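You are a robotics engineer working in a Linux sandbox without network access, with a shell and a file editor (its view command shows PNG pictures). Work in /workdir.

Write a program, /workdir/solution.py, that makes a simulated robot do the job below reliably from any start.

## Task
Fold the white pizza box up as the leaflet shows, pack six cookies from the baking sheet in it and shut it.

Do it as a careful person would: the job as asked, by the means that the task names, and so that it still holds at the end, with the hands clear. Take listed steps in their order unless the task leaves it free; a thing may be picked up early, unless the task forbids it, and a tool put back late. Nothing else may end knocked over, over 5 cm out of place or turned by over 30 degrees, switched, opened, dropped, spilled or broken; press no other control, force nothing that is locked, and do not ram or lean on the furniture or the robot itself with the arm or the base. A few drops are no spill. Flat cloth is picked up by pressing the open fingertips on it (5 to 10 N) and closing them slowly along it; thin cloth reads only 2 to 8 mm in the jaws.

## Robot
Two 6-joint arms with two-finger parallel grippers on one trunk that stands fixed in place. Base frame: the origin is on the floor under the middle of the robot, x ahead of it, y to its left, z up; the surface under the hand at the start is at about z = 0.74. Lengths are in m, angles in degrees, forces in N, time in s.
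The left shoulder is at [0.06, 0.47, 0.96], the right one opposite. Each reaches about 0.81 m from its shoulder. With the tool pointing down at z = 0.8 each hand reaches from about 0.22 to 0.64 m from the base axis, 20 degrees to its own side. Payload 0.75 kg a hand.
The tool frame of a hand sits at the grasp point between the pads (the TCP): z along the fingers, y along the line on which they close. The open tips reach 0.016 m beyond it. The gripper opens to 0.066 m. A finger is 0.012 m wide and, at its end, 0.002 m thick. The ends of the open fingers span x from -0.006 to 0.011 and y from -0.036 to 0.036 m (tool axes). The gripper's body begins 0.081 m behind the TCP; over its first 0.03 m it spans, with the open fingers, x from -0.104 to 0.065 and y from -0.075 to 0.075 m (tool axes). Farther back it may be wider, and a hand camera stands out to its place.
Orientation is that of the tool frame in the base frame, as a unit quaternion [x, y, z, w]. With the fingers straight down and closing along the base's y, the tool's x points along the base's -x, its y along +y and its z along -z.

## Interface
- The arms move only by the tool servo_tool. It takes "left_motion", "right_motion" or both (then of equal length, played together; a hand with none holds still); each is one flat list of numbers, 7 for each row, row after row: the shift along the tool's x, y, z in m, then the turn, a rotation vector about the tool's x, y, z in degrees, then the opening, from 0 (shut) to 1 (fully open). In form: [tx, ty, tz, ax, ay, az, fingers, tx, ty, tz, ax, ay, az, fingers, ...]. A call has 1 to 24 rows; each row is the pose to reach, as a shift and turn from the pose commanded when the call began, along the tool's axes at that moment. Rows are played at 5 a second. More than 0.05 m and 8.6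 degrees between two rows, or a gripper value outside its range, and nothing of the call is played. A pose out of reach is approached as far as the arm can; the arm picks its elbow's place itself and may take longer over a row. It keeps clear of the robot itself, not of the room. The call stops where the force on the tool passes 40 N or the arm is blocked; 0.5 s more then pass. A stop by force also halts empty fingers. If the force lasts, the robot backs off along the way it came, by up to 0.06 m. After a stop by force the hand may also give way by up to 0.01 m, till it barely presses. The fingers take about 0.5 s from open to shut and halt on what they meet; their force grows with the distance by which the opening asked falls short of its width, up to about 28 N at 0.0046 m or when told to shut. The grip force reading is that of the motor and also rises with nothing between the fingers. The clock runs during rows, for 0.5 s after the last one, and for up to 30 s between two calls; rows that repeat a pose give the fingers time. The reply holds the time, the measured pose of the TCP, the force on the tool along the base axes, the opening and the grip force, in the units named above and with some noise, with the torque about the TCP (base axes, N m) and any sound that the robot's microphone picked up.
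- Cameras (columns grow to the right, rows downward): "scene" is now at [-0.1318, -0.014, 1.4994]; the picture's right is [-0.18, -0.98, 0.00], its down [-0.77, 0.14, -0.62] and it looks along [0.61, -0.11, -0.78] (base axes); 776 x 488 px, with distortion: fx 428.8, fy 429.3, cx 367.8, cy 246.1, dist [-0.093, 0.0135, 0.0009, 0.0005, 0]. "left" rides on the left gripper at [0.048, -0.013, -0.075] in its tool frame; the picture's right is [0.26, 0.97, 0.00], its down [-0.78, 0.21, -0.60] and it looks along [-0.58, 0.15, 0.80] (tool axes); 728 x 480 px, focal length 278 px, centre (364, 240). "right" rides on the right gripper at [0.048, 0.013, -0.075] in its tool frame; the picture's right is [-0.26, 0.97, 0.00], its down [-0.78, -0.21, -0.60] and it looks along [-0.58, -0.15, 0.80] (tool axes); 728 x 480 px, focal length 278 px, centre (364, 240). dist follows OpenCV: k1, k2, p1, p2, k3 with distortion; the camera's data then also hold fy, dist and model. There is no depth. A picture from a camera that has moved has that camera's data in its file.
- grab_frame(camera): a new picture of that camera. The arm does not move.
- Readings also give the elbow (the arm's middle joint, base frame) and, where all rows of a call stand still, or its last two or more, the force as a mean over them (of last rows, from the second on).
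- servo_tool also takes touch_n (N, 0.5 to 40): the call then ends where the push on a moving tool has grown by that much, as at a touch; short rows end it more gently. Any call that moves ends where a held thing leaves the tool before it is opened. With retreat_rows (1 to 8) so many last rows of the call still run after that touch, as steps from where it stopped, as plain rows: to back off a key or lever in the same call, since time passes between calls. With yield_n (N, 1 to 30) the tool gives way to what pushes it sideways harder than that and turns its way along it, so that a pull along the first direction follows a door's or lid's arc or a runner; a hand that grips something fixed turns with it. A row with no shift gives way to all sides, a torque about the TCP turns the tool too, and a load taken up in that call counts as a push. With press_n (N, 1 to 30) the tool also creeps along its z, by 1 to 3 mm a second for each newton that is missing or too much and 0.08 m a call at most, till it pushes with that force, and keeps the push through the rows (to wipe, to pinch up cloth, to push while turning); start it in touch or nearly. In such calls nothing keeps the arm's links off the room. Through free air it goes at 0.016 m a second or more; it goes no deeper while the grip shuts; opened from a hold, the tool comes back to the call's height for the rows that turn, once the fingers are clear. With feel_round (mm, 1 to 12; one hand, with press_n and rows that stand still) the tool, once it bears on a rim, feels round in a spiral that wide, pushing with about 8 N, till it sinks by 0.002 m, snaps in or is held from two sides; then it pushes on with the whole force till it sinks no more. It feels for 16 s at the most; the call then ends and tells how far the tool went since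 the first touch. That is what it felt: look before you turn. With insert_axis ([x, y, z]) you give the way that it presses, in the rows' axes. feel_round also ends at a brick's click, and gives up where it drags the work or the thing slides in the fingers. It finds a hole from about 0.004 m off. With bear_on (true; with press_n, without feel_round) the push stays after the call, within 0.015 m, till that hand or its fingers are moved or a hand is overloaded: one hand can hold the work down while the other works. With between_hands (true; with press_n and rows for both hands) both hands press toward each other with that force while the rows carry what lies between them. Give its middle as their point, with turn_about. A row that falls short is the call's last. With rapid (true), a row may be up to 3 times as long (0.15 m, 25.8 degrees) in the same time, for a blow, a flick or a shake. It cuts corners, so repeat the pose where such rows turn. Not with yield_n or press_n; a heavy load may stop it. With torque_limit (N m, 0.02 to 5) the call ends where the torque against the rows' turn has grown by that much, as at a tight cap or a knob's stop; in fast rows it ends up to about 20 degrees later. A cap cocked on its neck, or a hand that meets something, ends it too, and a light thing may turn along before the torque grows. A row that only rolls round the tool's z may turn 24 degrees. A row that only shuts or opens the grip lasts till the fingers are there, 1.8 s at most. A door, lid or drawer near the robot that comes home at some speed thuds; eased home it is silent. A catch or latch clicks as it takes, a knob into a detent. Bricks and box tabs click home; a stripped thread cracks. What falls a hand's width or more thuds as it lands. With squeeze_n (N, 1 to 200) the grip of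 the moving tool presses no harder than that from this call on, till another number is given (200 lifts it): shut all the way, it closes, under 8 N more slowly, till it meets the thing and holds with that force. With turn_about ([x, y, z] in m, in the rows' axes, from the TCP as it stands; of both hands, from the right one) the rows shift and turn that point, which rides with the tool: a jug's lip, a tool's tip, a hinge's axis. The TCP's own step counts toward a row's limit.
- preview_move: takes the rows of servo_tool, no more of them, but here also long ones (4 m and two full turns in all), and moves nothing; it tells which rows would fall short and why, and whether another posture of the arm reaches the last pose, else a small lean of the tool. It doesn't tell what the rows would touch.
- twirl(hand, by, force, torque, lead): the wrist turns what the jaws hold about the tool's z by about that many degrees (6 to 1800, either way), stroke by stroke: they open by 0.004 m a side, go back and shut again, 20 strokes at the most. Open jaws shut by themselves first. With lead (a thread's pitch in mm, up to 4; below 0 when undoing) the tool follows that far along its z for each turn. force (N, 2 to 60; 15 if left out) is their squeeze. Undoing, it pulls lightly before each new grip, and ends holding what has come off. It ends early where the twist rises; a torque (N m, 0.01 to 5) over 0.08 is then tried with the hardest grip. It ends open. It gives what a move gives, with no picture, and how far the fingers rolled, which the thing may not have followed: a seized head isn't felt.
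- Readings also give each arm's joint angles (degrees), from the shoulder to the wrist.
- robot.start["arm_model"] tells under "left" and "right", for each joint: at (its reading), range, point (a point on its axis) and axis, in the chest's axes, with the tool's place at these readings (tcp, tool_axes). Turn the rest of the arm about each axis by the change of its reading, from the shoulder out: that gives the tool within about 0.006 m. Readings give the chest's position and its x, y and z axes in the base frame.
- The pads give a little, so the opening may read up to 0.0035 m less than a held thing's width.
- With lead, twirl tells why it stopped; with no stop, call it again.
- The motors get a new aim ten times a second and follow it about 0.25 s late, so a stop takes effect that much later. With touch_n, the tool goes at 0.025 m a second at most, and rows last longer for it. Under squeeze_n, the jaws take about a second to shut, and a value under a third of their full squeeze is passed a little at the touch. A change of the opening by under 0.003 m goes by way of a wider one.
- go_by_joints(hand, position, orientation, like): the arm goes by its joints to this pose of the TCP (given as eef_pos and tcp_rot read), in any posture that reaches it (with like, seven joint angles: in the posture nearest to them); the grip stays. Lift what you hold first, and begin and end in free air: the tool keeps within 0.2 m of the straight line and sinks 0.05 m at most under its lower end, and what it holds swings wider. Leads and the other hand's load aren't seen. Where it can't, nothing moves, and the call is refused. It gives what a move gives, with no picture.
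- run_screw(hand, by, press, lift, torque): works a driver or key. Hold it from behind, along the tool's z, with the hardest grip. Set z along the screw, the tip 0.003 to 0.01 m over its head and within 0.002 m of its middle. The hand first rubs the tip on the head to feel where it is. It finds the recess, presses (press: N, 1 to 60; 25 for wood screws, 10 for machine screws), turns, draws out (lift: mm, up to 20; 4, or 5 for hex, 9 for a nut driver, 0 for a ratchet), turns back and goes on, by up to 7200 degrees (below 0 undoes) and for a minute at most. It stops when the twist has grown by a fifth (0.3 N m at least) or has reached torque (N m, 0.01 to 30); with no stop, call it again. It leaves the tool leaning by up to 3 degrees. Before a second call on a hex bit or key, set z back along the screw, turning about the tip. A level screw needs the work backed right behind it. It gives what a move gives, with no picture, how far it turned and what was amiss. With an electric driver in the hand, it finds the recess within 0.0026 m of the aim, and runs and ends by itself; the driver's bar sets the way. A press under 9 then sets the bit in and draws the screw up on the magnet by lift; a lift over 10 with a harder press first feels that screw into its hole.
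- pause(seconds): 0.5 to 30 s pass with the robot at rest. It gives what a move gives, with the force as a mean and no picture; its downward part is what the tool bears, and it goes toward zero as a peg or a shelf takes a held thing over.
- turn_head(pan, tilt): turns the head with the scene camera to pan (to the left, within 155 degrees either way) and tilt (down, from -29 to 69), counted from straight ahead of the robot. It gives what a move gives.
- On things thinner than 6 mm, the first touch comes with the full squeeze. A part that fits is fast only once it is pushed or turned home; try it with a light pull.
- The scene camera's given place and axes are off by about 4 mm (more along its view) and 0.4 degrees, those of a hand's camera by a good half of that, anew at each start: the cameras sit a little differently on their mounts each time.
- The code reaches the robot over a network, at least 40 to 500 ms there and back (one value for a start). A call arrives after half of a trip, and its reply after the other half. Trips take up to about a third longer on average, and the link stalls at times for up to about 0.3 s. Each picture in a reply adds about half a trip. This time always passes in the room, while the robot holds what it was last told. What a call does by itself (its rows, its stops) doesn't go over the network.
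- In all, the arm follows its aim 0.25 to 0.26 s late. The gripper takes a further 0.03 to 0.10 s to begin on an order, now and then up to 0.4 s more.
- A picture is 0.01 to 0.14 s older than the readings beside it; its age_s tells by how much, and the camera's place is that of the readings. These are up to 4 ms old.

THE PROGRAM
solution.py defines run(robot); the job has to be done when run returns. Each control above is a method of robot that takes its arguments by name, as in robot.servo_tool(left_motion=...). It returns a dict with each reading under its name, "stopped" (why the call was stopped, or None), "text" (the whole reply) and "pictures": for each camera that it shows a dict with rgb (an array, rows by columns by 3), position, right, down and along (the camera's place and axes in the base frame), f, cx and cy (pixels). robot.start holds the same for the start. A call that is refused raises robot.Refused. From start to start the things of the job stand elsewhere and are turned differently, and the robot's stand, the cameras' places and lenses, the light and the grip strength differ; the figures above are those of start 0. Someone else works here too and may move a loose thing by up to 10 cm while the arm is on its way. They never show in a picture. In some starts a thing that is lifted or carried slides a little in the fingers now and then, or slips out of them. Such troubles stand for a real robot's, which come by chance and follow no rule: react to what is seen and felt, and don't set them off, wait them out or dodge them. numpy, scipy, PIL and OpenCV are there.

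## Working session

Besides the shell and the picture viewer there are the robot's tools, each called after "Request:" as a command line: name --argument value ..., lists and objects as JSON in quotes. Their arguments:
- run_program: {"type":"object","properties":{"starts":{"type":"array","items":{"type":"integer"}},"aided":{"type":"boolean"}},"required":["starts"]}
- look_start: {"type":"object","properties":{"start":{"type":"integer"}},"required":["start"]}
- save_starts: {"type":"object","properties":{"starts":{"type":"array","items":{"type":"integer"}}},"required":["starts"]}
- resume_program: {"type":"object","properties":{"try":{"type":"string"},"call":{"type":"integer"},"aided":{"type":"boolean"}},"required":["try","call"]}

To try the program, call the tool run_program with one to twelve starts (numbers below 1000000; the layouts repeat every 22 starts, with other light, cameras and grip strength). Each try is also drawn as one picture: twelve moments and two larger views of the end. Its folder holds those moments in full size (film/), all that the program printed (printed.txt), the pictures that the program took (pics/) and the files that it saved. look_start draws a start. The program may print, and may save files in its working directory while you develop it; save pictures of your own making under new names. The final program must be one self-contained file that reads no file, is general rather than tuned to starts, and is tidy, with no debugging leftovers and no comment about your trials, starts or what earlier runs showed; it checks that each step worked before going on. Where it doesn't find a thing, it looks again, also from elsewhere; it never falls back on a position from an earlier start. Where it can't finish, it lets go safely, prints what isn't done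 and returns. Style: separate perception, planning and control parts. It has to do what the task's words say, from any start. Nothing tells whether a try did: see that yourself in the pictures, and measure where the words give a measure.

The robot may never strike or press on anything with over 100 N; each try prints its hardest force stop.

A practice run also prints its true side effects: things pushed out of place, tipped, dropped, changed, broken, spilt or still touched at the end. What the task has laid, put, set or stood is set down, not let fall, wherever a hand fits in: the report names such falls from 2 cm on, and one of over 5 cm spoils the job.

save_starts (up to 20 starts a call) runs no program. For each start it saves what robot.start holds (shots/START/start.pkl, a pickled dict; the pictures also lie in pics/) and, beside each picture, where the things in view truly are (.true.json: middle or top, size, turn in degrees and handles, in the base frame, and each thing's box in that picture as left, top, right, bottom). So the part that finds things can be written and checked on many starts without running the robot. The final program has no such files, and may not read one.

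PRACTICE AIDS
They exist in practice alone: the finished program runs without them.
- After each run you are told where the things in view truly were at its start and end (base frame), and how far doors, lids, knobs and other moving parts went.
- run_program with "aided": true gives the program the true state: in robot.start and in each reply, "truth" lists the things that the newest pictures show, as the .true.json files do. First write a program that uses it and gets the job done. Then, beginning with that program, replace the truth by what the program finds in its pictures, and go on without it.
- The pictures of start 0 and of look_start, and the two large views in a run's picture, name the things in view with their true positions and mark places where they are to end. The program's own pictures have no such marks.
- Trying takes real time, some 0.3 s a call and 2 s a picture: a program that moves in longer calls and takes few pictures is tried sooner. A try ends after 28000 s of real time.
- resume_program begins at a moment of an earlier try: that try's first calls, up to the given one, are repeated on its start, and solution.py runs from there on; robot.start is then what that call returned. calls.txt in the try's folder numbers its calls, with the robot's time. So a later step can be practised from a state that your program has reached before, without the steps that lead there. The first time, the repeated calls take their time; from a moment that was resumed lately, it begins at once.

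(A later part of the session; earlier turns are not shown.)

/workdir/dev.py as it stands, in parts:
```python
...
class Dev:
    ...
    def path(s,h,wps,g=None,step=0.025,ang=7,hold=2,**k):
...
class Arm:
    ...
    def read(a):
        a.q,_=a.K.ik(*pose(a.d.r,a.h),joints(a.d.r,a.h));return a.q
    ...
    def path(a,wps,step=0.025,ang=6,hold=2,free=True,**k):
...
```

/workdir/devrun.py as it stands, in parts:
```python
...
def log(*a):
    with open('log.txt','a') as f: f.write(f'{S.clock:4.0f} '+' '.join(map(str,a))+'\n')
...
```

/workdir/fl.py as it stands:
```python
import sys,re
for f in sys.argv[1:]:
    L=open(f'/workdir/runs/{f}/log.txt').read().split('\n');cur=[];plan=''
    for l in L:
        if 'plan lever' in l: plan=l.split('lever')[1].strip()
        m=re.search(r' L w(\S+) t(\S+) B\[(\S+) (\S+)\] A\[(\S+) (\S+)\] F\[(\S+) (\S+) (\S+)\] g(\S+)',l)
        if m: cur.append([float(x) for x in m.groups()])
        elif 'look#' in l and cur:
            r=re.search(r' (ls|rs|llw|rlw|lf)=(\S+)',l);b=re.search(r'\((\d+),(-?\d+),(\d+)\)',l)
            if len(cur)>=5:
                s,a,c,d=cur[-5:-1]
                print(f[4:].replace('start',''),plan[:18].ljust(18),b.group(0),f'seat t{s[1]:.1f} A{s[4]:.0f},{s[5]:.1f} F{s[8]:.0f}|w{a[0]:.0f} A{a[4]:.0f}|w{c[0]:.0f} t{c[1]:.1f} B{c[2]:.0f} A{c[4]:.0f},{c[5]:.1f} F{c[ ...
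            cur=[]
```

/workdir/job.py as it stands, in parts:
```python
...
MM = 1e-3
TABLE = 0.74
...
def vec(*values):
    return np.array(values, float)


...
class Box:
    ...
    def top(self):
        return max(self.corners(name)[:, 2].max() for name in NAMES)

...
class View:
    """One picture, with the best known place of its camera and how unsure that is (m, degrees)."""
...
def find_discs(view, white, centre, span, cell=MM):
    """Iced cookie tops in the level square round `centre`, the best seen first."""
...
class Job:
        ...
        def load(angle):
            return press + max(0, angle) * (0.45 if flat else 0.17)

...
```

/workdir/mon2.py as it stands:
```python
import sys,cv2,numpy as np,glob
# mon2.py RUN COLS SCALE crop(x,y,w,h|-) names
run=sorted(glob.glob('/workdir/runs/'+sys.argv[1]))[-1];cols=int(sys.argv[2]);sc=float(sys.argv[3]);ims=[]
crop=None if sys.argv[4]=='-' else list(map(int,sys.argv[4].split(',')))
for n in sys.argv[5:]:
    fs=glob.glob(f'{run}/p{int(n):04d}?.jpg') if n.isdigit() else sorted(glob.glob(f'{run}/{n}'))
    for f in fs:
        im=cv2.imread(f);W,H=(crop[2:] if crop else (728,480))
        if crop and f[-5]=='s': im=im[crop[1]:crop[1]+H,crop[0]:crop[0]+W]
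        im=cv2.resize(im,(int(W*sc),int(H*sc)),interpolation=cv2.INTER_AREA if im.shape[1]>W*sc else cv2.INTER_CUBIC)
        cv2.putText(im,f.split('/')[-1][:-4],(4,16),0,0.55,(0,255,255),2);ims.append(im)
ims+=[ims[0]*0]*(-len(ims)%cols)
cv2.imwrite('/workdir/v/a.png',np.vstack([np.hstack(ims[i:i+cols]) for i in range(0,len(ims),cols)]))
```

```bash
cd /workdir && python3 mon2.py 065_start29 4 0.5 - 812 830 833 839 && cp v/a.png v/b.png && python3 mon2.py 065_start33 4 0.5 - 780 798 801 807 && python3 -c "
import cv2,numpy as np
cv2.imwrite('v/a.png',np.vstack([cv2.imread('v/b.png'),cv2.imread('v/a.png')]))"; grep -E "^ *[0-9]+ +\[" runs/065_start29/log.txt;  grep -E "look#(771|803|874|895)l" runs/065_start29/log.txt | sed 's/.*|//'
```

```text
  53     [0.3 -0.5 0.8 0.4 -1.2 -3.0 -2.7 -0.8 0.1 -0.0 -0.0 -0.0 -4.6 7.1]
 118     [-2.6 -2.0 3.6 7.0 -0.8 -0.6 0.0 0.9 -1.7 0.0 0.1 0.0 -3.2 9.8]
 
 [-2 1 -1][0.0 0.2 0.0]
 
 [-1 -1 -2][0.0 0.1 0.1]
```

View /workdir/v/a.png

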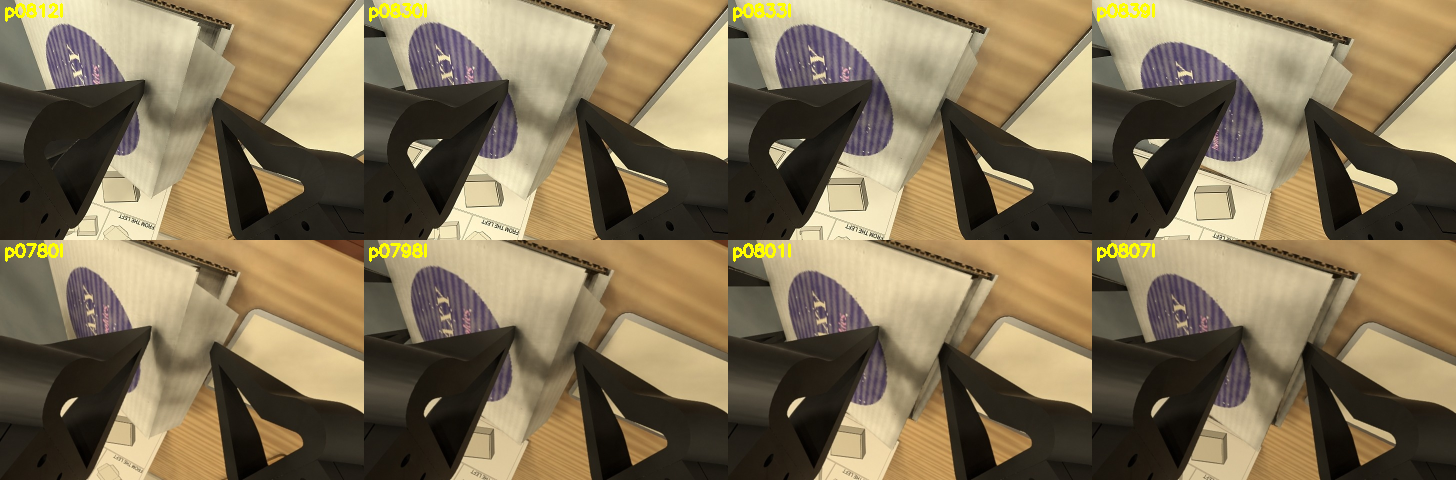

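```bash
cd /workdir && F='s/stopped in //; s/\(the readings.*//; s/; the commanded.*//; s/ +/ /g; s/\|.*//; s/ (wt|iw|[rl][fb]e|[rl]s)=[0-9]+\/[0-9]+//g'; awk '$1>=1700 && $1<=1756' runs/065_start31/log.txt | sed -E "$F" | cut -c1-110; echo; awk '$1>=1172 && $1<=1295' runs/065_start23/log.txt | grep -v look | sed -E "$F" | cut -c1-110; echo; awk '$1>=1160 && $1<=1195' runs/065_start27/log.txt | grep -v look | sed -E "$F" | cut -c1-110; echo; awk '$1>=686 && $1<=1564' runs/065_start31/log.txt | grep -E "plan|look.*(lf|lw)=|##" | sed -E "$F" | sed -E 's/look#[0-9]+r? m0.[0-9]+ //; s/\[[^]]*\]//; s/plan //; s/ ERR.*/ ERR/' | awk '{$1="";printf "%s |", $0}' | cut -c1-3500
```

```text
1702 look#963 m0.72 (403,-211,179)[-0 -1 0] 
1702 count 6 ['[-50 27]', '[48 27]']
1702 cookie r (0, 0, 0) (0, -20, 0) c0/0 [0 56]
1707 near 1 [1 -1 0] err [-3 -2 1]
1716 shut r 49.2
1719 STOP row 10 (right hand): the held thing left the tool
1719 !! packing six cookies: row 10 (right hand): the held thing left the tool
1726 look#977 m0.73 (403,-210,179)[-0 -0 0] 
1726 look#978 m0.72 (403,-210,179)[-0 -0 0] 
1726 count 6 ['[-50 27]', '[48 27]']
1726 cookie r (0, 20, 0) (0, -20, 0) c0/0 [-0 56]
1732 near 1 [5 -4 0] err [-3 -2 5]
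1741 shut r 49.0
1744 look#989r m0.72 (403,-213,179)[-0 -1 0] 
1744 near 1 [-1 2 0] err [-3 2 4]
1753 STOP row 6 (right hand): the force on the tool changed by as much as was asked

1176 count 6 ['[-47 29]', '[55 30]', '[57 -38]']
1176 cookie r (0, -20, 0) (0, 0, 0) c1/0 [-0 56]
1181 near 2 [3 -1 0] err [-2 -4 2]
1188 shut r 48.4
1190 STOP row 9 (right hand): the held thing left the tool
1190 !! packing six cookies: row 9 (right hand): the held thing left the tool
1198 count 6 ['[-47 31]', '[55 32]', '[55 -32]']
1198 cookie r (0, -20, 0) (0, 0, 0) c0/0 [0 56]
1203 near 2 [2 -2 0] err [-3 -4 2]
1211 shut r 48.4
1213 near 1 [0 0 0] err [-2 -4 -0]
1226 count 6 ['[-47 31]', '[4 56]', '[55 32]']
1226 cookie l (10, -20, 0) (25, 0, 0) c1/0 [0 -6]
1230 near 1 [0 1 0] err [-3 -4 1]
1236 shut l 48.8
1240 near 1 [0 -3 0] err [-0 -6 -0]
1254 count 6 ['[-47 31]', '[4 -4]', '[4 56]', '[55 33]']
1254 cookie l (10, 0, 0) (25, 0, 0) c0/6 [-52 -36]
1258 near 1 [2 -2 0] err [-3 -5 1]
1266 shut l 40.6
1266 !! packing six cookies: the cookie is not between the fingers
1273 count 6 ['[-47 31]', '[4 -4]', '[4 56]', '[55 33]']
1273 cookie l (10, -20, 0) (25, 0, 0) c1/6 [-52 -36]
1276 near 1 [1 0 0] err [-3 -3 1]
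1283 shut l 49.1
1287 near 1 [0 -3 0] err [-1 -6 0]
1292 STOP row 6 (left hand): the force on the tool changed by as much as was asked

1166 count 7 ['[1 54]', '[6 -4]', '[-46 29]', '[58 32]']
1166 cookie r (15, 0, 0) (0, -20, 0) c7/0 [-52 -36]
1170 near 1 [-40 28 0] err [-2 -6 1]
1170 !! packing six cookies: the cookie is not where it was
1179 count 8 ['[1 54]', '[6 -4]', '[-46 29]', '[58 34]']
1179 cookie r (15, 0, 0) (0, -20, 0) c0/0 [-52 -36]
1185 near 2 [1 -2 0] err [-3 -6 1]
1193 shut r 48.5

 ## folding the left wing up | lever r (llw,0.04,-1) c2 | (382,-197,151) llw=1/0 | both_ends r (rs,0,1,0,0) c0 | lever r (llw,0.052,-1) c3 | (398,-200,154) llw=1/0 | (399,-202,153) llw=2/0 | (396,-201,153) llw=2/0 | (404,-213,156) llw=4/4 | (410,-207,151) llw=20/21 | (417,-208,149) llw=51/51 | overbend r (llw,58,136,0.03,1) c2 | (415,-208,150) llw=81/80 | flatten r (llw,0,0) c1 | (416,-212,151) llw=97/96 | ## folding the flap up | lever r (lf,0.04,-1) c1 | (426,-203,150) lf=3/1 | (426,-184,152) lf=6/6 | (421,-190,152) lf=15/14 | (411,-214,151) lf=13/12 | (402,-240,150) lf=12/11 | (402,-244,150) lf=11/10 | (401,-247,150) lf=10/11 | (401,-253,150) lf=10/12 | (401,-251,150) lf=16/14 ERR | (401,-251,150) lf=11/14 ERR | (401,-252,150) lf=12 | lever r (lf,0.06,-1) c1 | (400,-258,149) lf=14/12 ERR | (400,-258,149) lf=10/12 ERR | (400,-258,149) lf=12 | lever r (lf,0.06,-1) c1 | (397,-265,149) lf=13/13 ERR | (398,-265,149) lf=12/13 ERR | (397,-265,149) lf=13 | lever r (lf,0.06,-1) c1 | (397,-273,148) lf=14/13 ERR | (397,-273,148) lf=12/13 ERR | (397,-273,148) lf=13 | lever r (lf,0.06,-1) c8 | (395,-281,148) lf=14/14 ERR | (395,-281,148) lf=12/14 ERR | (394,-281,148) lf=14 | both_ends r (rs,0,1,0,0) c1 | lever r (lf,0,-1) c1 | (402,-275,179) lf=28/31 | (402,-277,179) lf=68/68 | ## folding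 the right wing up | both_ends r (rs,0,1,0,0) c1 | lever r (rlw,0,1) c2 | (399,-292,184) rlw=2/0 | (400,-292,185) rlw=2/0 | (399,-292,185) rlw=2/-0 | (398,-292,185) rlw=2/0 | (399,-292,186) rlw=2/0 | (399,-292,186) rlw=2/0 | (397,-292,185) rlw=2/0 | (396,-292,185) rlw=2/0 | lever r (rlw,0,-1) c2 | (393,-298,183) rlw=5/3 | lever r (rlw,0,1) c2 | (389,-299,182) rlw=4/3 | both_ends r (rs,0,1,0,0) c1 | lever r (rlw,0,1) c2 | (399,-298,185) rlw=4/4 | (406,-297,186) rlw=24/24 | lever r (rlw,0,-1) c2 | (409,-297,187) rlw=57/58 | overbend r (rlw,58,136,0.055,1) c2 | (408,-298,188) rlw=81/80 | flatten r (rlw,0,180) c1 | (407,-298,188) rlw=96/96 | ## placing the tray for packing | both_ends r (rs,0,1,0,0) c1 |
```

```bash
cd /workdir && python3 fl.py 065_start{31,30,33,29,35,23,27,41} | cut -c1-130 | head -70
```

```text
31 r (ls,0.04,-1) c2  (363,-261,191) seat t-3.5 A54,-1.2 F21|w54 A49|w53 t-2.7 B-10 A45,-0.8 F11,3,16|w50 B-13  ls=5/5
31 r (rs,0,1) c1      (443,-261,178) seat t-2.9 A57,-1.5 F26|w55 A50|w55 t-2.8 B-7 A50,-1.4 F10,6,28|w54 B-7  rs=6/6
31 r (llw,0.04,-1) c2 (382,-197,151) seat t-3.5 A55,-1.4 F19|w50 A48|w43 t-2.8 B-6 A39,-1.1 F8,2,13|w28 B-10  llw=1/0
31 r (llw,0.052,-1) c (398,-200,154) seat t-3.1 A60,-1.1 F22|w50 A46|w37 t-2.6 B-3 A36,-0.2 F9,4,16|w24 B-4  llw=1/0
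31 r (llw,0.052,-1) c (399,-202,153) seat t-3.4 A54,-1.2 F26|w48 A42|w46 t-2.6 B-8 A39,-0.4 F10,3,20|w28 B-12  llw=2/0
31 r (llw,0.052,-1) c (396,-201,153) seat t-3.2 A49,-1.1 F26|w56 A46|w50 t-2.3 B-13 A39,-0.5 F11,3,19|w34 B-17  llw=2/0
31 r (llw,0.052,-1) c (404,-213,156) seat t-2.6 A60,-1.3 F27|w46 A44|w42 t-2.3 B-4 A40,-0.3 F4,1,27|w24 B-4  llw=4/4
31 r (lf,0.04,-1) c1  (426,-203,150) seat t-3.8 A55,-2.5 F18|w49 A45|w42 t-3.2 B-7 A37,-1.4 F7,-1,12|w30 B-5  lf=3/1
31 r (lf,0.04,-1) c1  (426,-184,152) seat t-3.1 A59,-2.1 F24|w63 A58|w43 t-3.4 B-5 A40,-1.7 F6,-2,22|w37 B-1  lf=6/6
31 r (rlw,0,1) c2     (399,-292,184) seat t-3.1 A58,-0.8 F21|w47 A42|w47 t-2.7 B-7 A42,-0.4 F11,-3,28|w28 B-4  rlw=2/0
31 r (rlw,0,1) c2     (400,-292,185) seat t-3.3 A61,-0.5 F28|w42 A42|w41 t-2.8 B-2 A41,0.2 F9,-2,23|w24 B2  rlw=2/0
31 r (rlw,0,1) c2     (399,-292,185) seat t-3.4 A56,-0.5 F20|w48 A41|w47 t-3.1 B-8 A41,0.0 F6,-0,23|w29 B-6  rlw=2/-0
31 r (rlw,0,1) c2     (398,-292,185) seat t-3.4 A49,-0.6 F26|w54 A42|w53 t-2.6 B-14 A42,0.1 F5,1,23|w35 B-10  rlw=2/0
31 r (rlw,0,1) c2     (399,-292,186) seat t-2.4 A60,-0.4 F22|w46 A41|w46 t-2.0 B-7 A41,0.6 F8,-3,24|w24 B-2  rlw=2/0
31 r (rlw,0,1) c2     (397,-292,185) seat t-3.4 A56,-0.6 F25|w47 A42|w46 t-3.0 B-7 A41,-0.2 F8,-1,21|w28 B-4  rlw=2/0
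31 r (rlw,0,1) c2     (396,-292,185) seat t-3.1 A57,-0.7 F18|w49 A42|w48 t-3.0 B-9 A41,-0.4 F9,-4,25|w30 B-6  rlw=2/0
31 r (rlw,0,-1) c2    (393,-298,183) seat t-3.2 A61,-0.6 F21|w47 A42|w46 t-3.1 B-6 A42,-0.4 F8,-1,23|w25 B0  rlw=5/3
30 r (ls,0,-1) c1     (368,-270,168) seat t-3.2 A55,-1.0 F18|w57 A53|w54 t-2.3 B-7 A48,-0.5 F7,3,18|w53 B-10  ls=6/6
30 r (rs,0,1) c1      (443,-259,179) seat t-3.4 A56,-1.2 F24|w53 A49|w53 t-3.0 B-6 A48,-0.9 F9,4,26|w52 B-7  rs=6/6
33 r (rs,0.02,1) c2   (460,-248,191) seat t-3.2 A56,-1.2 F30|w61 A56|w55 t-2.6 B-6 A51,-0.8 F10,4,27|w53 B-9  rs=5/5
33 r (ls,0,-1) c1     (388,-249,180) seat t-3.2 A54,-1.3 F22|w54 A48|w54 t-2.4 B-9 A46,-0.5 F10,4,16|w52 B-11  ls=6/6
33 r (llw,0.052,-1) c (389,-171,172) seat t-3.6 A54,-1.4 F21|w54 A48|w46 t-2.7 B-11 A38,-0.3 F10,3,15|w45 B-15  llw=6/5
33 r (lf,0,-1) c1     (386,-150,170) seat t-3.4 A56,-2.7 F22|w53 A49|w47 t-3.0 B-6 A43,-2.1 F6,-3,16|w29 B-6  lf=2/1
33 r (lf,0,-1) c1     (380,-140,171) seat t-3.5 A60,-2.6 F26|w59 A59|w43 t-3.1 B-2 A43,-1.9 F7,-1,20|w37 B-2  lf=7/6
33 r (rlw,0,1) c2     (478,-134,175) seat t-3.2 A56,-1.4 F25|w48 A40|w47 t-3.0 B-10 A40,-1.1 F9,2,21|w28 B-7  rlw=3/3
29 r (rs,0,1) c1      (472,-182,177) seat t-3.1 A57,-1.4 F26|w60 A56|w52 t-2.7 B-6 A48,-1.2 F8,6,27|w51 B-7  rs=5/5
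29 r (ls,0,-1) c1     (381,-196,174) seat t-3.8 A54,-1.3 F23|w54 A52|w48 t-3.0 B-5 A45,-0.9 F7,4,17|w47 B-7  ls=5/5
29 r (llw,0.02,-1) c2 (363,-118,169) seat t-3.4 A56,-1.4 F21|w52 A47|w45 t-2.7 B-8 A39,-0.8 F10,2,15|w28 B-12  llw=1/0
29 r (llw,0.02,-1) c2 (365,-118,169) seat t-2.9 A60,-1.8 F27|w45 A42|w44 t-2.7 B-6 A40,-1.1 F8,1,20|w23 B-7  llw=1/1
29 r (llw,0.02,-1) c2 (363,-120,170) seat t-3.8 A53,-1.7 F22|w51 A47|w46 t-2.8 B-8 A40,-1.2 F10,2,16|w45 B-14  llw=6/6
29 r (lf,0,-1) c1     (368,-87,176) seat t-3.4 A56,-0.8 F16|w53 A56|w40 t-2.9 B-0 A41,-0.3 F6,-1,17|w38 B-2  lf=6/5
29 r (rlw,0,1) c2     (459,-80,179) seat t-3.1 A57,-1.3 F25|w44 A40|w44 t-2.8 B-6 A40,-0.8 F9,2,26|w28 B-4  rlw=2/2
29 r (rlw,0,1) c2     (464,-75,180) seat t-3.0 A61,-1.7 F30|w42 A40|w42 t-2.7 B-4 A40,-0.8 F8,4,26|w41 B-4  rlw=6/7
35 r (ls,0.06,-1) c3  (323,-161,210) seat t-3.2 A56,-0.9 F22|w58 A52|w54 t-2.6 B-11 A46,-0.5 F8,1,16|w53 B-13  ls=5/5
35 r (rs,0,1) c1      (454,-158,179) seat t-2.7 A57,-0.8 F24|w63 A56|w56 t-2.5 B-6 A51,-0.8 F11,10,26|w54 B-8  rs=6/6
35 r (llw,0.052,-1) c (332,-74,180) seat t-3.7 A54,-1.3 F21|w49 A44|w46 t-3.1 B-10 A38,-1.3 F9,3,15|w45 B-12  llw=6/6
35 r (lf,0,-1) c1     (320,-63,182) seat t-3.3 A55,-0.8 F19|w56 A53|w41 t-3.2 B-7 A36,-0.5 F5,-1,17|w38 B-6  lf=6/5
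35 r (rlw,0,1) c1     (434,-30,180) seat t-3.3 A57,-1.4 F23|w43 A40|w43 t-2.7 B-5 A40,-0.5 F7,4,23|w42 B-6  rlw=5/5
23 r (ls,0,-1) c1     (344,-71,159) seat t-2.8 A56,-2.1 F22|w63 A56|w56 t-2.9 B-8 A50,-1.7 F4,2,18|w54 B-8  ls=5/6
23 r (rs,-0.02,1) c1  (381,-94,152) seat t-3.4 A54,-0.2 F18|w49 A52|w48 t-2.9 B2 A52,-0.4 F4,-6,18|w47 B2  rs=5/5
23 r (llw,0.02,-1) c3 (357,-92,174) seat t-3.2 A56,-3.1 F21|w46 A40|w46 t-2.5 B-8 A39,-2.2 F10,3,16|w45 B-13  llw=7/7
23 r (lf,0,-1) c1     (354,-87,174) seat t-3.4 A56,-3.2 F23|w59 A55|w53 t-3.1 B-2 A52,-2.7 F14,-3,19|w37 B-3  lf=8/5
23 r (rlw,0,1) c2     (436,-77,180) seat t-3.0 A58,-1.8 F21|w45 A43|w45 t-2.3 B-5 A42,-1.2 F10,3,24|w44 B-5  rlw=8/7
27 r (ls,0.06,-1) c6  (318,-245,203) seat t-3.8 A54,-1.2 F20|w55 A51|w51 t-2.7 B-7 A45,-0.9 F8,1,16|w48 B-12  ls=4/4
27 r (rs,0,1) c1      (444,-260,179) seat t-3.4 A56,-1.2 F23|w60 A55|w53 t-2.5 B-5 A50,-0.7 F8,3,23|w52 B-6  rs=6/6
27 r (llw,0.052,-1) c (341,-121,176) seat t-3.3 A54,-1.3 F21|w55 A47|w48 t-3.0 B-12 A39,-0.9 F10,2,15|w47 B-16  llw=6/6
27 r (lf,0,-1) c1     (335,-124,174) seat t-3.6 A53,-2.7 F30|w60 A54|w45 t-3.6 B-12 A35,-2.0 F6,-1,21|w28 B-8  lf=5/4
27 r (rlw,0,1) c2     (426,-110,180) seat t-3.0 A57,-0.5 F18|w46 A41|w45 t-2.8 B-7 A40,-0.2 F8,2,23|w28 B-4  rlw=1/0
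27 r (rlw,0,1) c2     (418,-118,176) seat t-2.9 A62,-1.0 F21|w42 A40|w41 t-2.4 B-3 A40,-0.0 F7,-1,24|w24 B2  rlw=5/4
41 r (rs,0,1) c5      (468,-244,184) seat t-3.6 A57,-1.4 F28|w50 A48|w50 t-2.9 B-4 A48,-1.2 F8,4,23|w49 B-4  rs=4/4
41 r (ls,0,-1) c1     (398,-224,179) seat t-3.1 A55,-1.3 F23|w54 A51|w54 t-2.3 B-7 A49,-0.4 F11,3,16|w52 B-10  ls=5/5
41 r (llw,0.052,-1) c (376,-98,179) seat t-2.7 A56,-0.3 F19|w48 A42|w48 t-2.2 B-9 A40,0.4 F10,4,17|w46 B-11  llw=7/6
41 r (lf,0,-1) c1     (370,-98,178) seat t-3.7 A54,1.8 F1|w66 A55|w66 t-3.4 B-13 A54,-1.3 F1,-1,24|w56 B-3  lf=2/1
41 r (lf,0,-1) c1     (367,-95,178) seat t-3.1 A59,2.3 F2|w66 A60|w66 t-3.7 B-8 A60,-1.1 F-0,-6,25|w54 B3  lf=1/0
41 r (lf,0,-1) c1     (366,-85,178) seat t-3.4 A54,-0.7 F20|w52 A54|w42 t-3.4 B-2 A42,-0.6 F8,-5,16|w39 B-2  lf=6/5
41 r (rlw,0,1) c2     (458,-72,179) seat t-3.0 A58,-1.5 F24|w46 A40|w45 t-2.9 B-7 A40,-1.1 F7,2,20|w27 B-4  rlw=0/1
41 r (rlw,0,1) c2     (469,-67,182) seat t-3.0 A61,-1.5 F21|w42 A41|w39 t-2.4 B0 A41,-0.4 F8,3,26|w38 B0  rlw=5/5
```

```bash
cd /workdir && awk '$1>=925 && $1<=1046' runs/065_start31/log.txt | grep -v " L w" | sed -E 's/ +/ /g; s/ (wt|iw|[rl][fb]e|[rl]s)=[0-9]+\/[0-9]+//g' | cut -c1-110; awk '$1>=1164 && $1<=1180' runs/065_start27/log.txt | grep look | cut -c1-40; sed -n 290,356p src/b_perception.py
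```

```text
 935 look#516r m0.72 (426,-184,152)[-1 0 1] lf=6/6 | 
 941 seat rise -0.7 F20
 952 look#526r m0.73 (421,-190,152)[-0 0 -0] lf=15/14 | 
 958 seat rise 0.7 F27
 968 look#536r m0.69 (411,-214,151)[-0 -0 -0] lf=13/12 | 
 975 seat rise 1.0 F26
 986 look#546r m0.68 (402,-240,150)[0 0 0] lf=12/11 | 
 992 seat rise 1.4 F30
1002 look#556r m0.70 (402,-244,150)[1 1 0] lf=11/10 | 
1008 seat rise -1.1 F20
1018 look#566r m0.69 (401,-247,150)[0 1 0] lf=10/11 | 
1023 seat rise -2.6 F25
1034 look#575r m0.70 (401,-253,150)[1 0 -0] lf=10/12 | 
1040 seat rise -3.2 F29
1043 STOP stopped in row 2 (right hand): the force on the tool passed its limit at 45 N (the readings are from
1044 look#584r m0.70 (401,-251,150)[0 1 -0] lf=16/14 ERR the flap cannot be seen | 
1044 !! folding the flap up: the flap cannot be seen
1166  look#702 m0.67 (428,-124,176)[-1 -
1179  look#709 m0.67 (428,-124,176)[-1 -
1179  look#710 m0.67 (428,-124,176)[-1 -
    """
    skip = sorted({name for options in guesses for name in options[0]})
    freedom = {name: give if angle > 2.5 else 0.5 for name, angle in box.angles.items()}
    seen = None
    for radius, swing in ((0.03, 6), (0.14, 39)):
        if seen is None or seen.match < 0.55:
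            places = search_box(views[0], box, radius, box.yaw + np.arange(-swing, swing + 1, 3), skip, 2)
            seen = locate(views, places + [seen.box if seen else box], freedom, skip)
    box, views = seen.box, seen.views
    for options in guesses:
        skip = [name for name in skip if name not in options[0]]
        box = max((box.bent(angles) for angles in options), key=lambda guess: merit(views, guess, 2 * MM, skip))
        freedom |= dict.fromkeys(options[0], 6.0)
    box, spread = fit_box(views, box, freedom, vec(3, 2, 1, 1) * MM)
    found, shown = support(views, box, 1.5 * MM)
    return Sighting(box, views, spread, found.sum() / (shown.sum() + 8))


def angles_between(name, low, high, step=2.5):
    return [{name: angle} for angle in np.arange(low, high + step / 2, step)]


def card_colour(view, box):
    points = np.array([box.point(name, x, y + middle) for name, middle in (("bottom", 0), ("lid", 246))
                       for x in range(-60, 61, 20) for y in range(-60, 61, 20)])
    colours = sample(view.rgb, view.project(points)[0][:, None])[:, 0][view.shows(points)]
    return np.percentile(colours, 70, axis=0) if len(colours) > 10 else None


def purple(colours):
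    """Whether colours, given as shares of the card's, are those of icing."""
    red, green, blue = np.moveaxis(colours, -1, 0)
    return (blue > 1.45 * green) & (red > 1.1 * green) & (blue > 0.25)


def pale(colours):
    return (colours.min(-1) > 0.7) & (colours.min(-1) > 0.77 * colours.max(-1))


Disc = namedtuple("Disc", "top filled on_white")


def find_discs(view, white, centre, span, cell=MM):
    """Iced cookie tops in the level square round `centre`, the best seen first."""
    line = np.arange(-span, span, cell)
    grid = centre + np.stack(np.broadcast_arrays(line[:, None], line[None], 0), -1)
    colours = sample(view.rgb, view.project(grid)[0]) / white
    iced = cv2.morphologyEx(purple(colours).astype(np.float32), cv2.MORPH_CLOSE, np.ones((3, 3)))
    near = np.arange(-0.04, 0.04 + cell / 2, cell)
    radius = np.hypot(near[:, None], near[None])

    def share(mask, inner, outer):
        ring = ((radius >= inner) & (radius < outer)).astype(np.float32)
        return cv2.filter2D(mask.astype(np.float32), -1, ring / ring.sum(), borderType=cv2.BORDER_CONSTANT)

    icing = COOKIE_RADIUS - 1.5 * MM
    filled = share(iced, 0, icing)
    worth = cv2.GaussianBlur(filled - 0.8 * share(iced, icing + MM, icing + 6 * MM), (0, 0), 1)
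    on_white = share(pale(colours), icing + 6 * MM, 0.04)
    discs = []
    while worth.max() > 0.4:
        i, j = np.unravel_index(worth.argmax(), worth.shape)
        discs.append(Disc(grid[i, j], filled[i, j], on_white[i, j]))
        cv2.circle(worth, (int(j), int(i)), round(1.5 * COOKIE_RADIUS / cell), 0, -1)
    return discs
```

```bash
cd /workdir && python3 mon2.py 065_start31 3 0.66 - 526 536 583 && cp v/a.png v/b.png && python3 mon2.py 065_start27 3 0.66 - 702 'p070[4-6]r.jpg' 710 && python3 -c "
import cv2,numpy as np
cv2.imwrite('v/a.png',np.vstack([cv2.imread('v/b.png'),cv2.imread('v/a.png')]))"; grep count runs/065_start27/log.txt | cut -c1-20 | tr '\n' ' '
```

```text
 999   count 7 [] 1027   count 8 ['[-4 1054   count 7 ['[-4 1082   count 7 ['[-4 1110   count 7 ['[-4 1138   count 7 ['[1  1166   count 7 ['[1  1179   count 8 ['[1  1208   count 8 ['[1  1247   count 7 ['[5  
```

View /workdir/v/a.png

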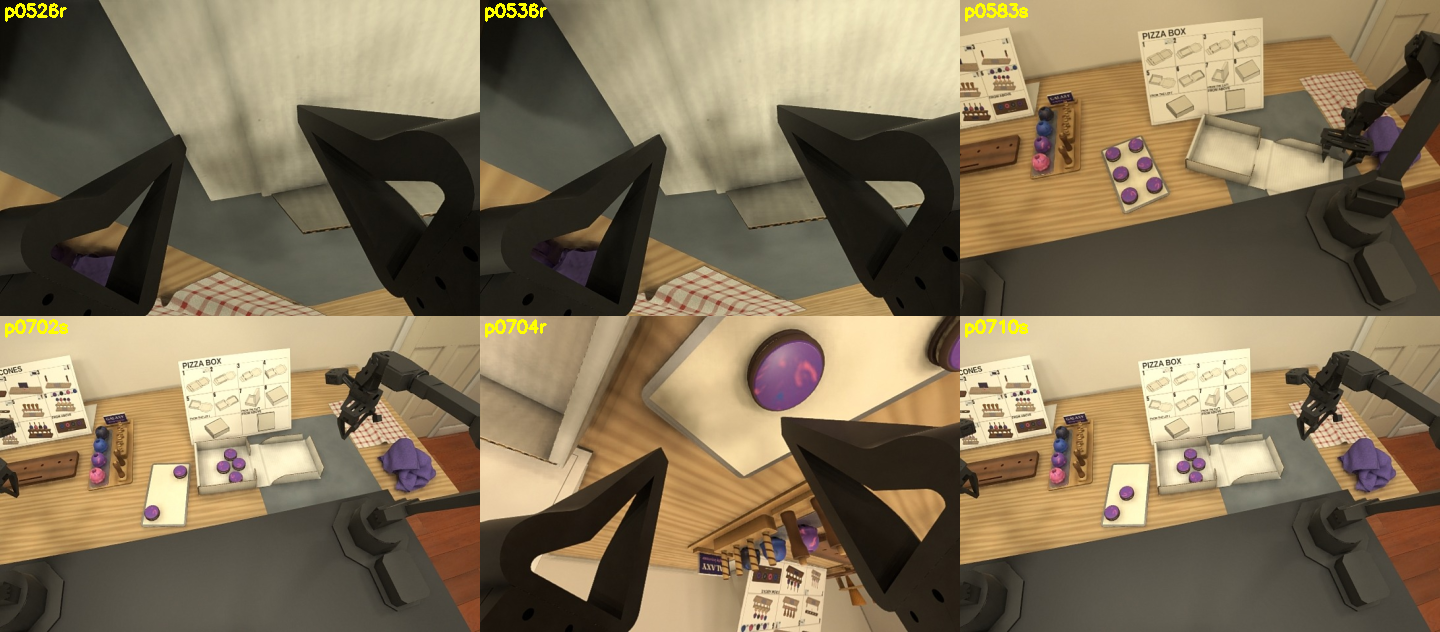

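```bash
cd /workdir && cat > ph.py <<'EOF'
import sys,glob,pickle,cv2,numpy as np;sys.path.insert(0,'/workdir')
from job import *
for run in sys.argv[1:]:
    s=int(run.split('start')[1]);st=pickle.load(open(f'shots/{s%22}/start.pkl','rb'))['pictures']['scene']
    L=open(f'runs/{run}/log.txt').read().split('\n');ns=[int(L[i-1].split('#')[1].split()[0]) for i,l in enumerate(L) if '  count' in l]
    for n in ns[:2]:
        k=pickle.load(open(f'runs/{run}/k{n:04d}.pkl','rb'));p=dict(st,rgb=cv2.imread(f'runs/{run}/p{n:04d}s.jpg')[...,::-1])
        v=View(p,*k['poses'][0]);d=[x for x in find_discs(v,k['white'],vec(.45,k['box'][1]+.2,TABLE+.022),.42,2*MM) if x.filled>.55]
        print(run,n,' '.join(f'({x.top[0]*100:.0f},{x.top[1]*100:.0f} {x.filled:.2f} {x.on_white:.2f})' for x in d))
EOF
python3 ph.py 065_start27 065_start23 065_start31; for s in 31 33 29 35 23 41; do grep "  count" runs/065_start$s/log.txt | awk '{printf "%s", $3}'; echo -n " "; grep -m1 " blank" runs/065_start$s/log.txt; done;  grep -m1 " blank" runs/065_start27/log.txt
```

```text
065_start27 588 (27,8 0.96 0.80) (29,16 0.96 0.65) (46,13 0.96 0.33) (37,14 0.96 0.60) (44,4 0.94 0.41) (36,6 0.94 0.77) (58,37 0.95 -0.00) (54,36 0.99 -0.00)
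065_start27 607 (27,8 0.95 0.80) (29,16 0.96 0.66) (46,13 0.96 0.33) (48,-16 0.96 0.51) (37,14 0.96 0.61) (36,6 0.93 0.75) (58,37 0.98 0.00) (54,36 0.93 0.00)
065_start23 627 (39,28 0.99 0.69) (30,27 1.00 0.74) (30,36 1.00 0.51) (39,37 1.00 0.47) (49,29 1.00 0.40) (48,38 1.00 0.21)
065_start23 644 (40,-3 1.00 0.69) (39,28 0.99 0.70) (39,37 1.00 0.47) (30,36 1.00 0.52) (49,29 1.00 0.40) (48,38 1.00 0.22)
065_start31 907 (37,14 0.99 0.39) (49,18 0.97 0.25) (27,11 0.98 0.53) (40,4 0.97 0.21) (51,8 0.97 0.20) (30,2 0.98 0.29)
065_start31 925 (37,14 0.98 0.39) (28,12 1.00 0.44) (49,18 0.96 0.24) (47,-27 0.98 0.11) (40,4 0.97 0.20) (51,8 0.96 0.22)
6666666666    7  blank True (368,-260,191)[-0 -0 0] 6 2
66666666666    8  blank True (450,-250,192)[4 -1 0] 6 2
66666666666    8  blank True (461,-181,178)[-7 12 0] 6 2
6666666    7  blank True (358,-204,212)[1 -5 -0] 6 0
666666666666    7  blank True (321,-77,158)[-1 -3 0] 6 2
6666666666    6  blank True (452,-243,185)[4 -3 0] 6 0
   7  blank True (309,-302,203)[-2 -3 -0] 6 0
```

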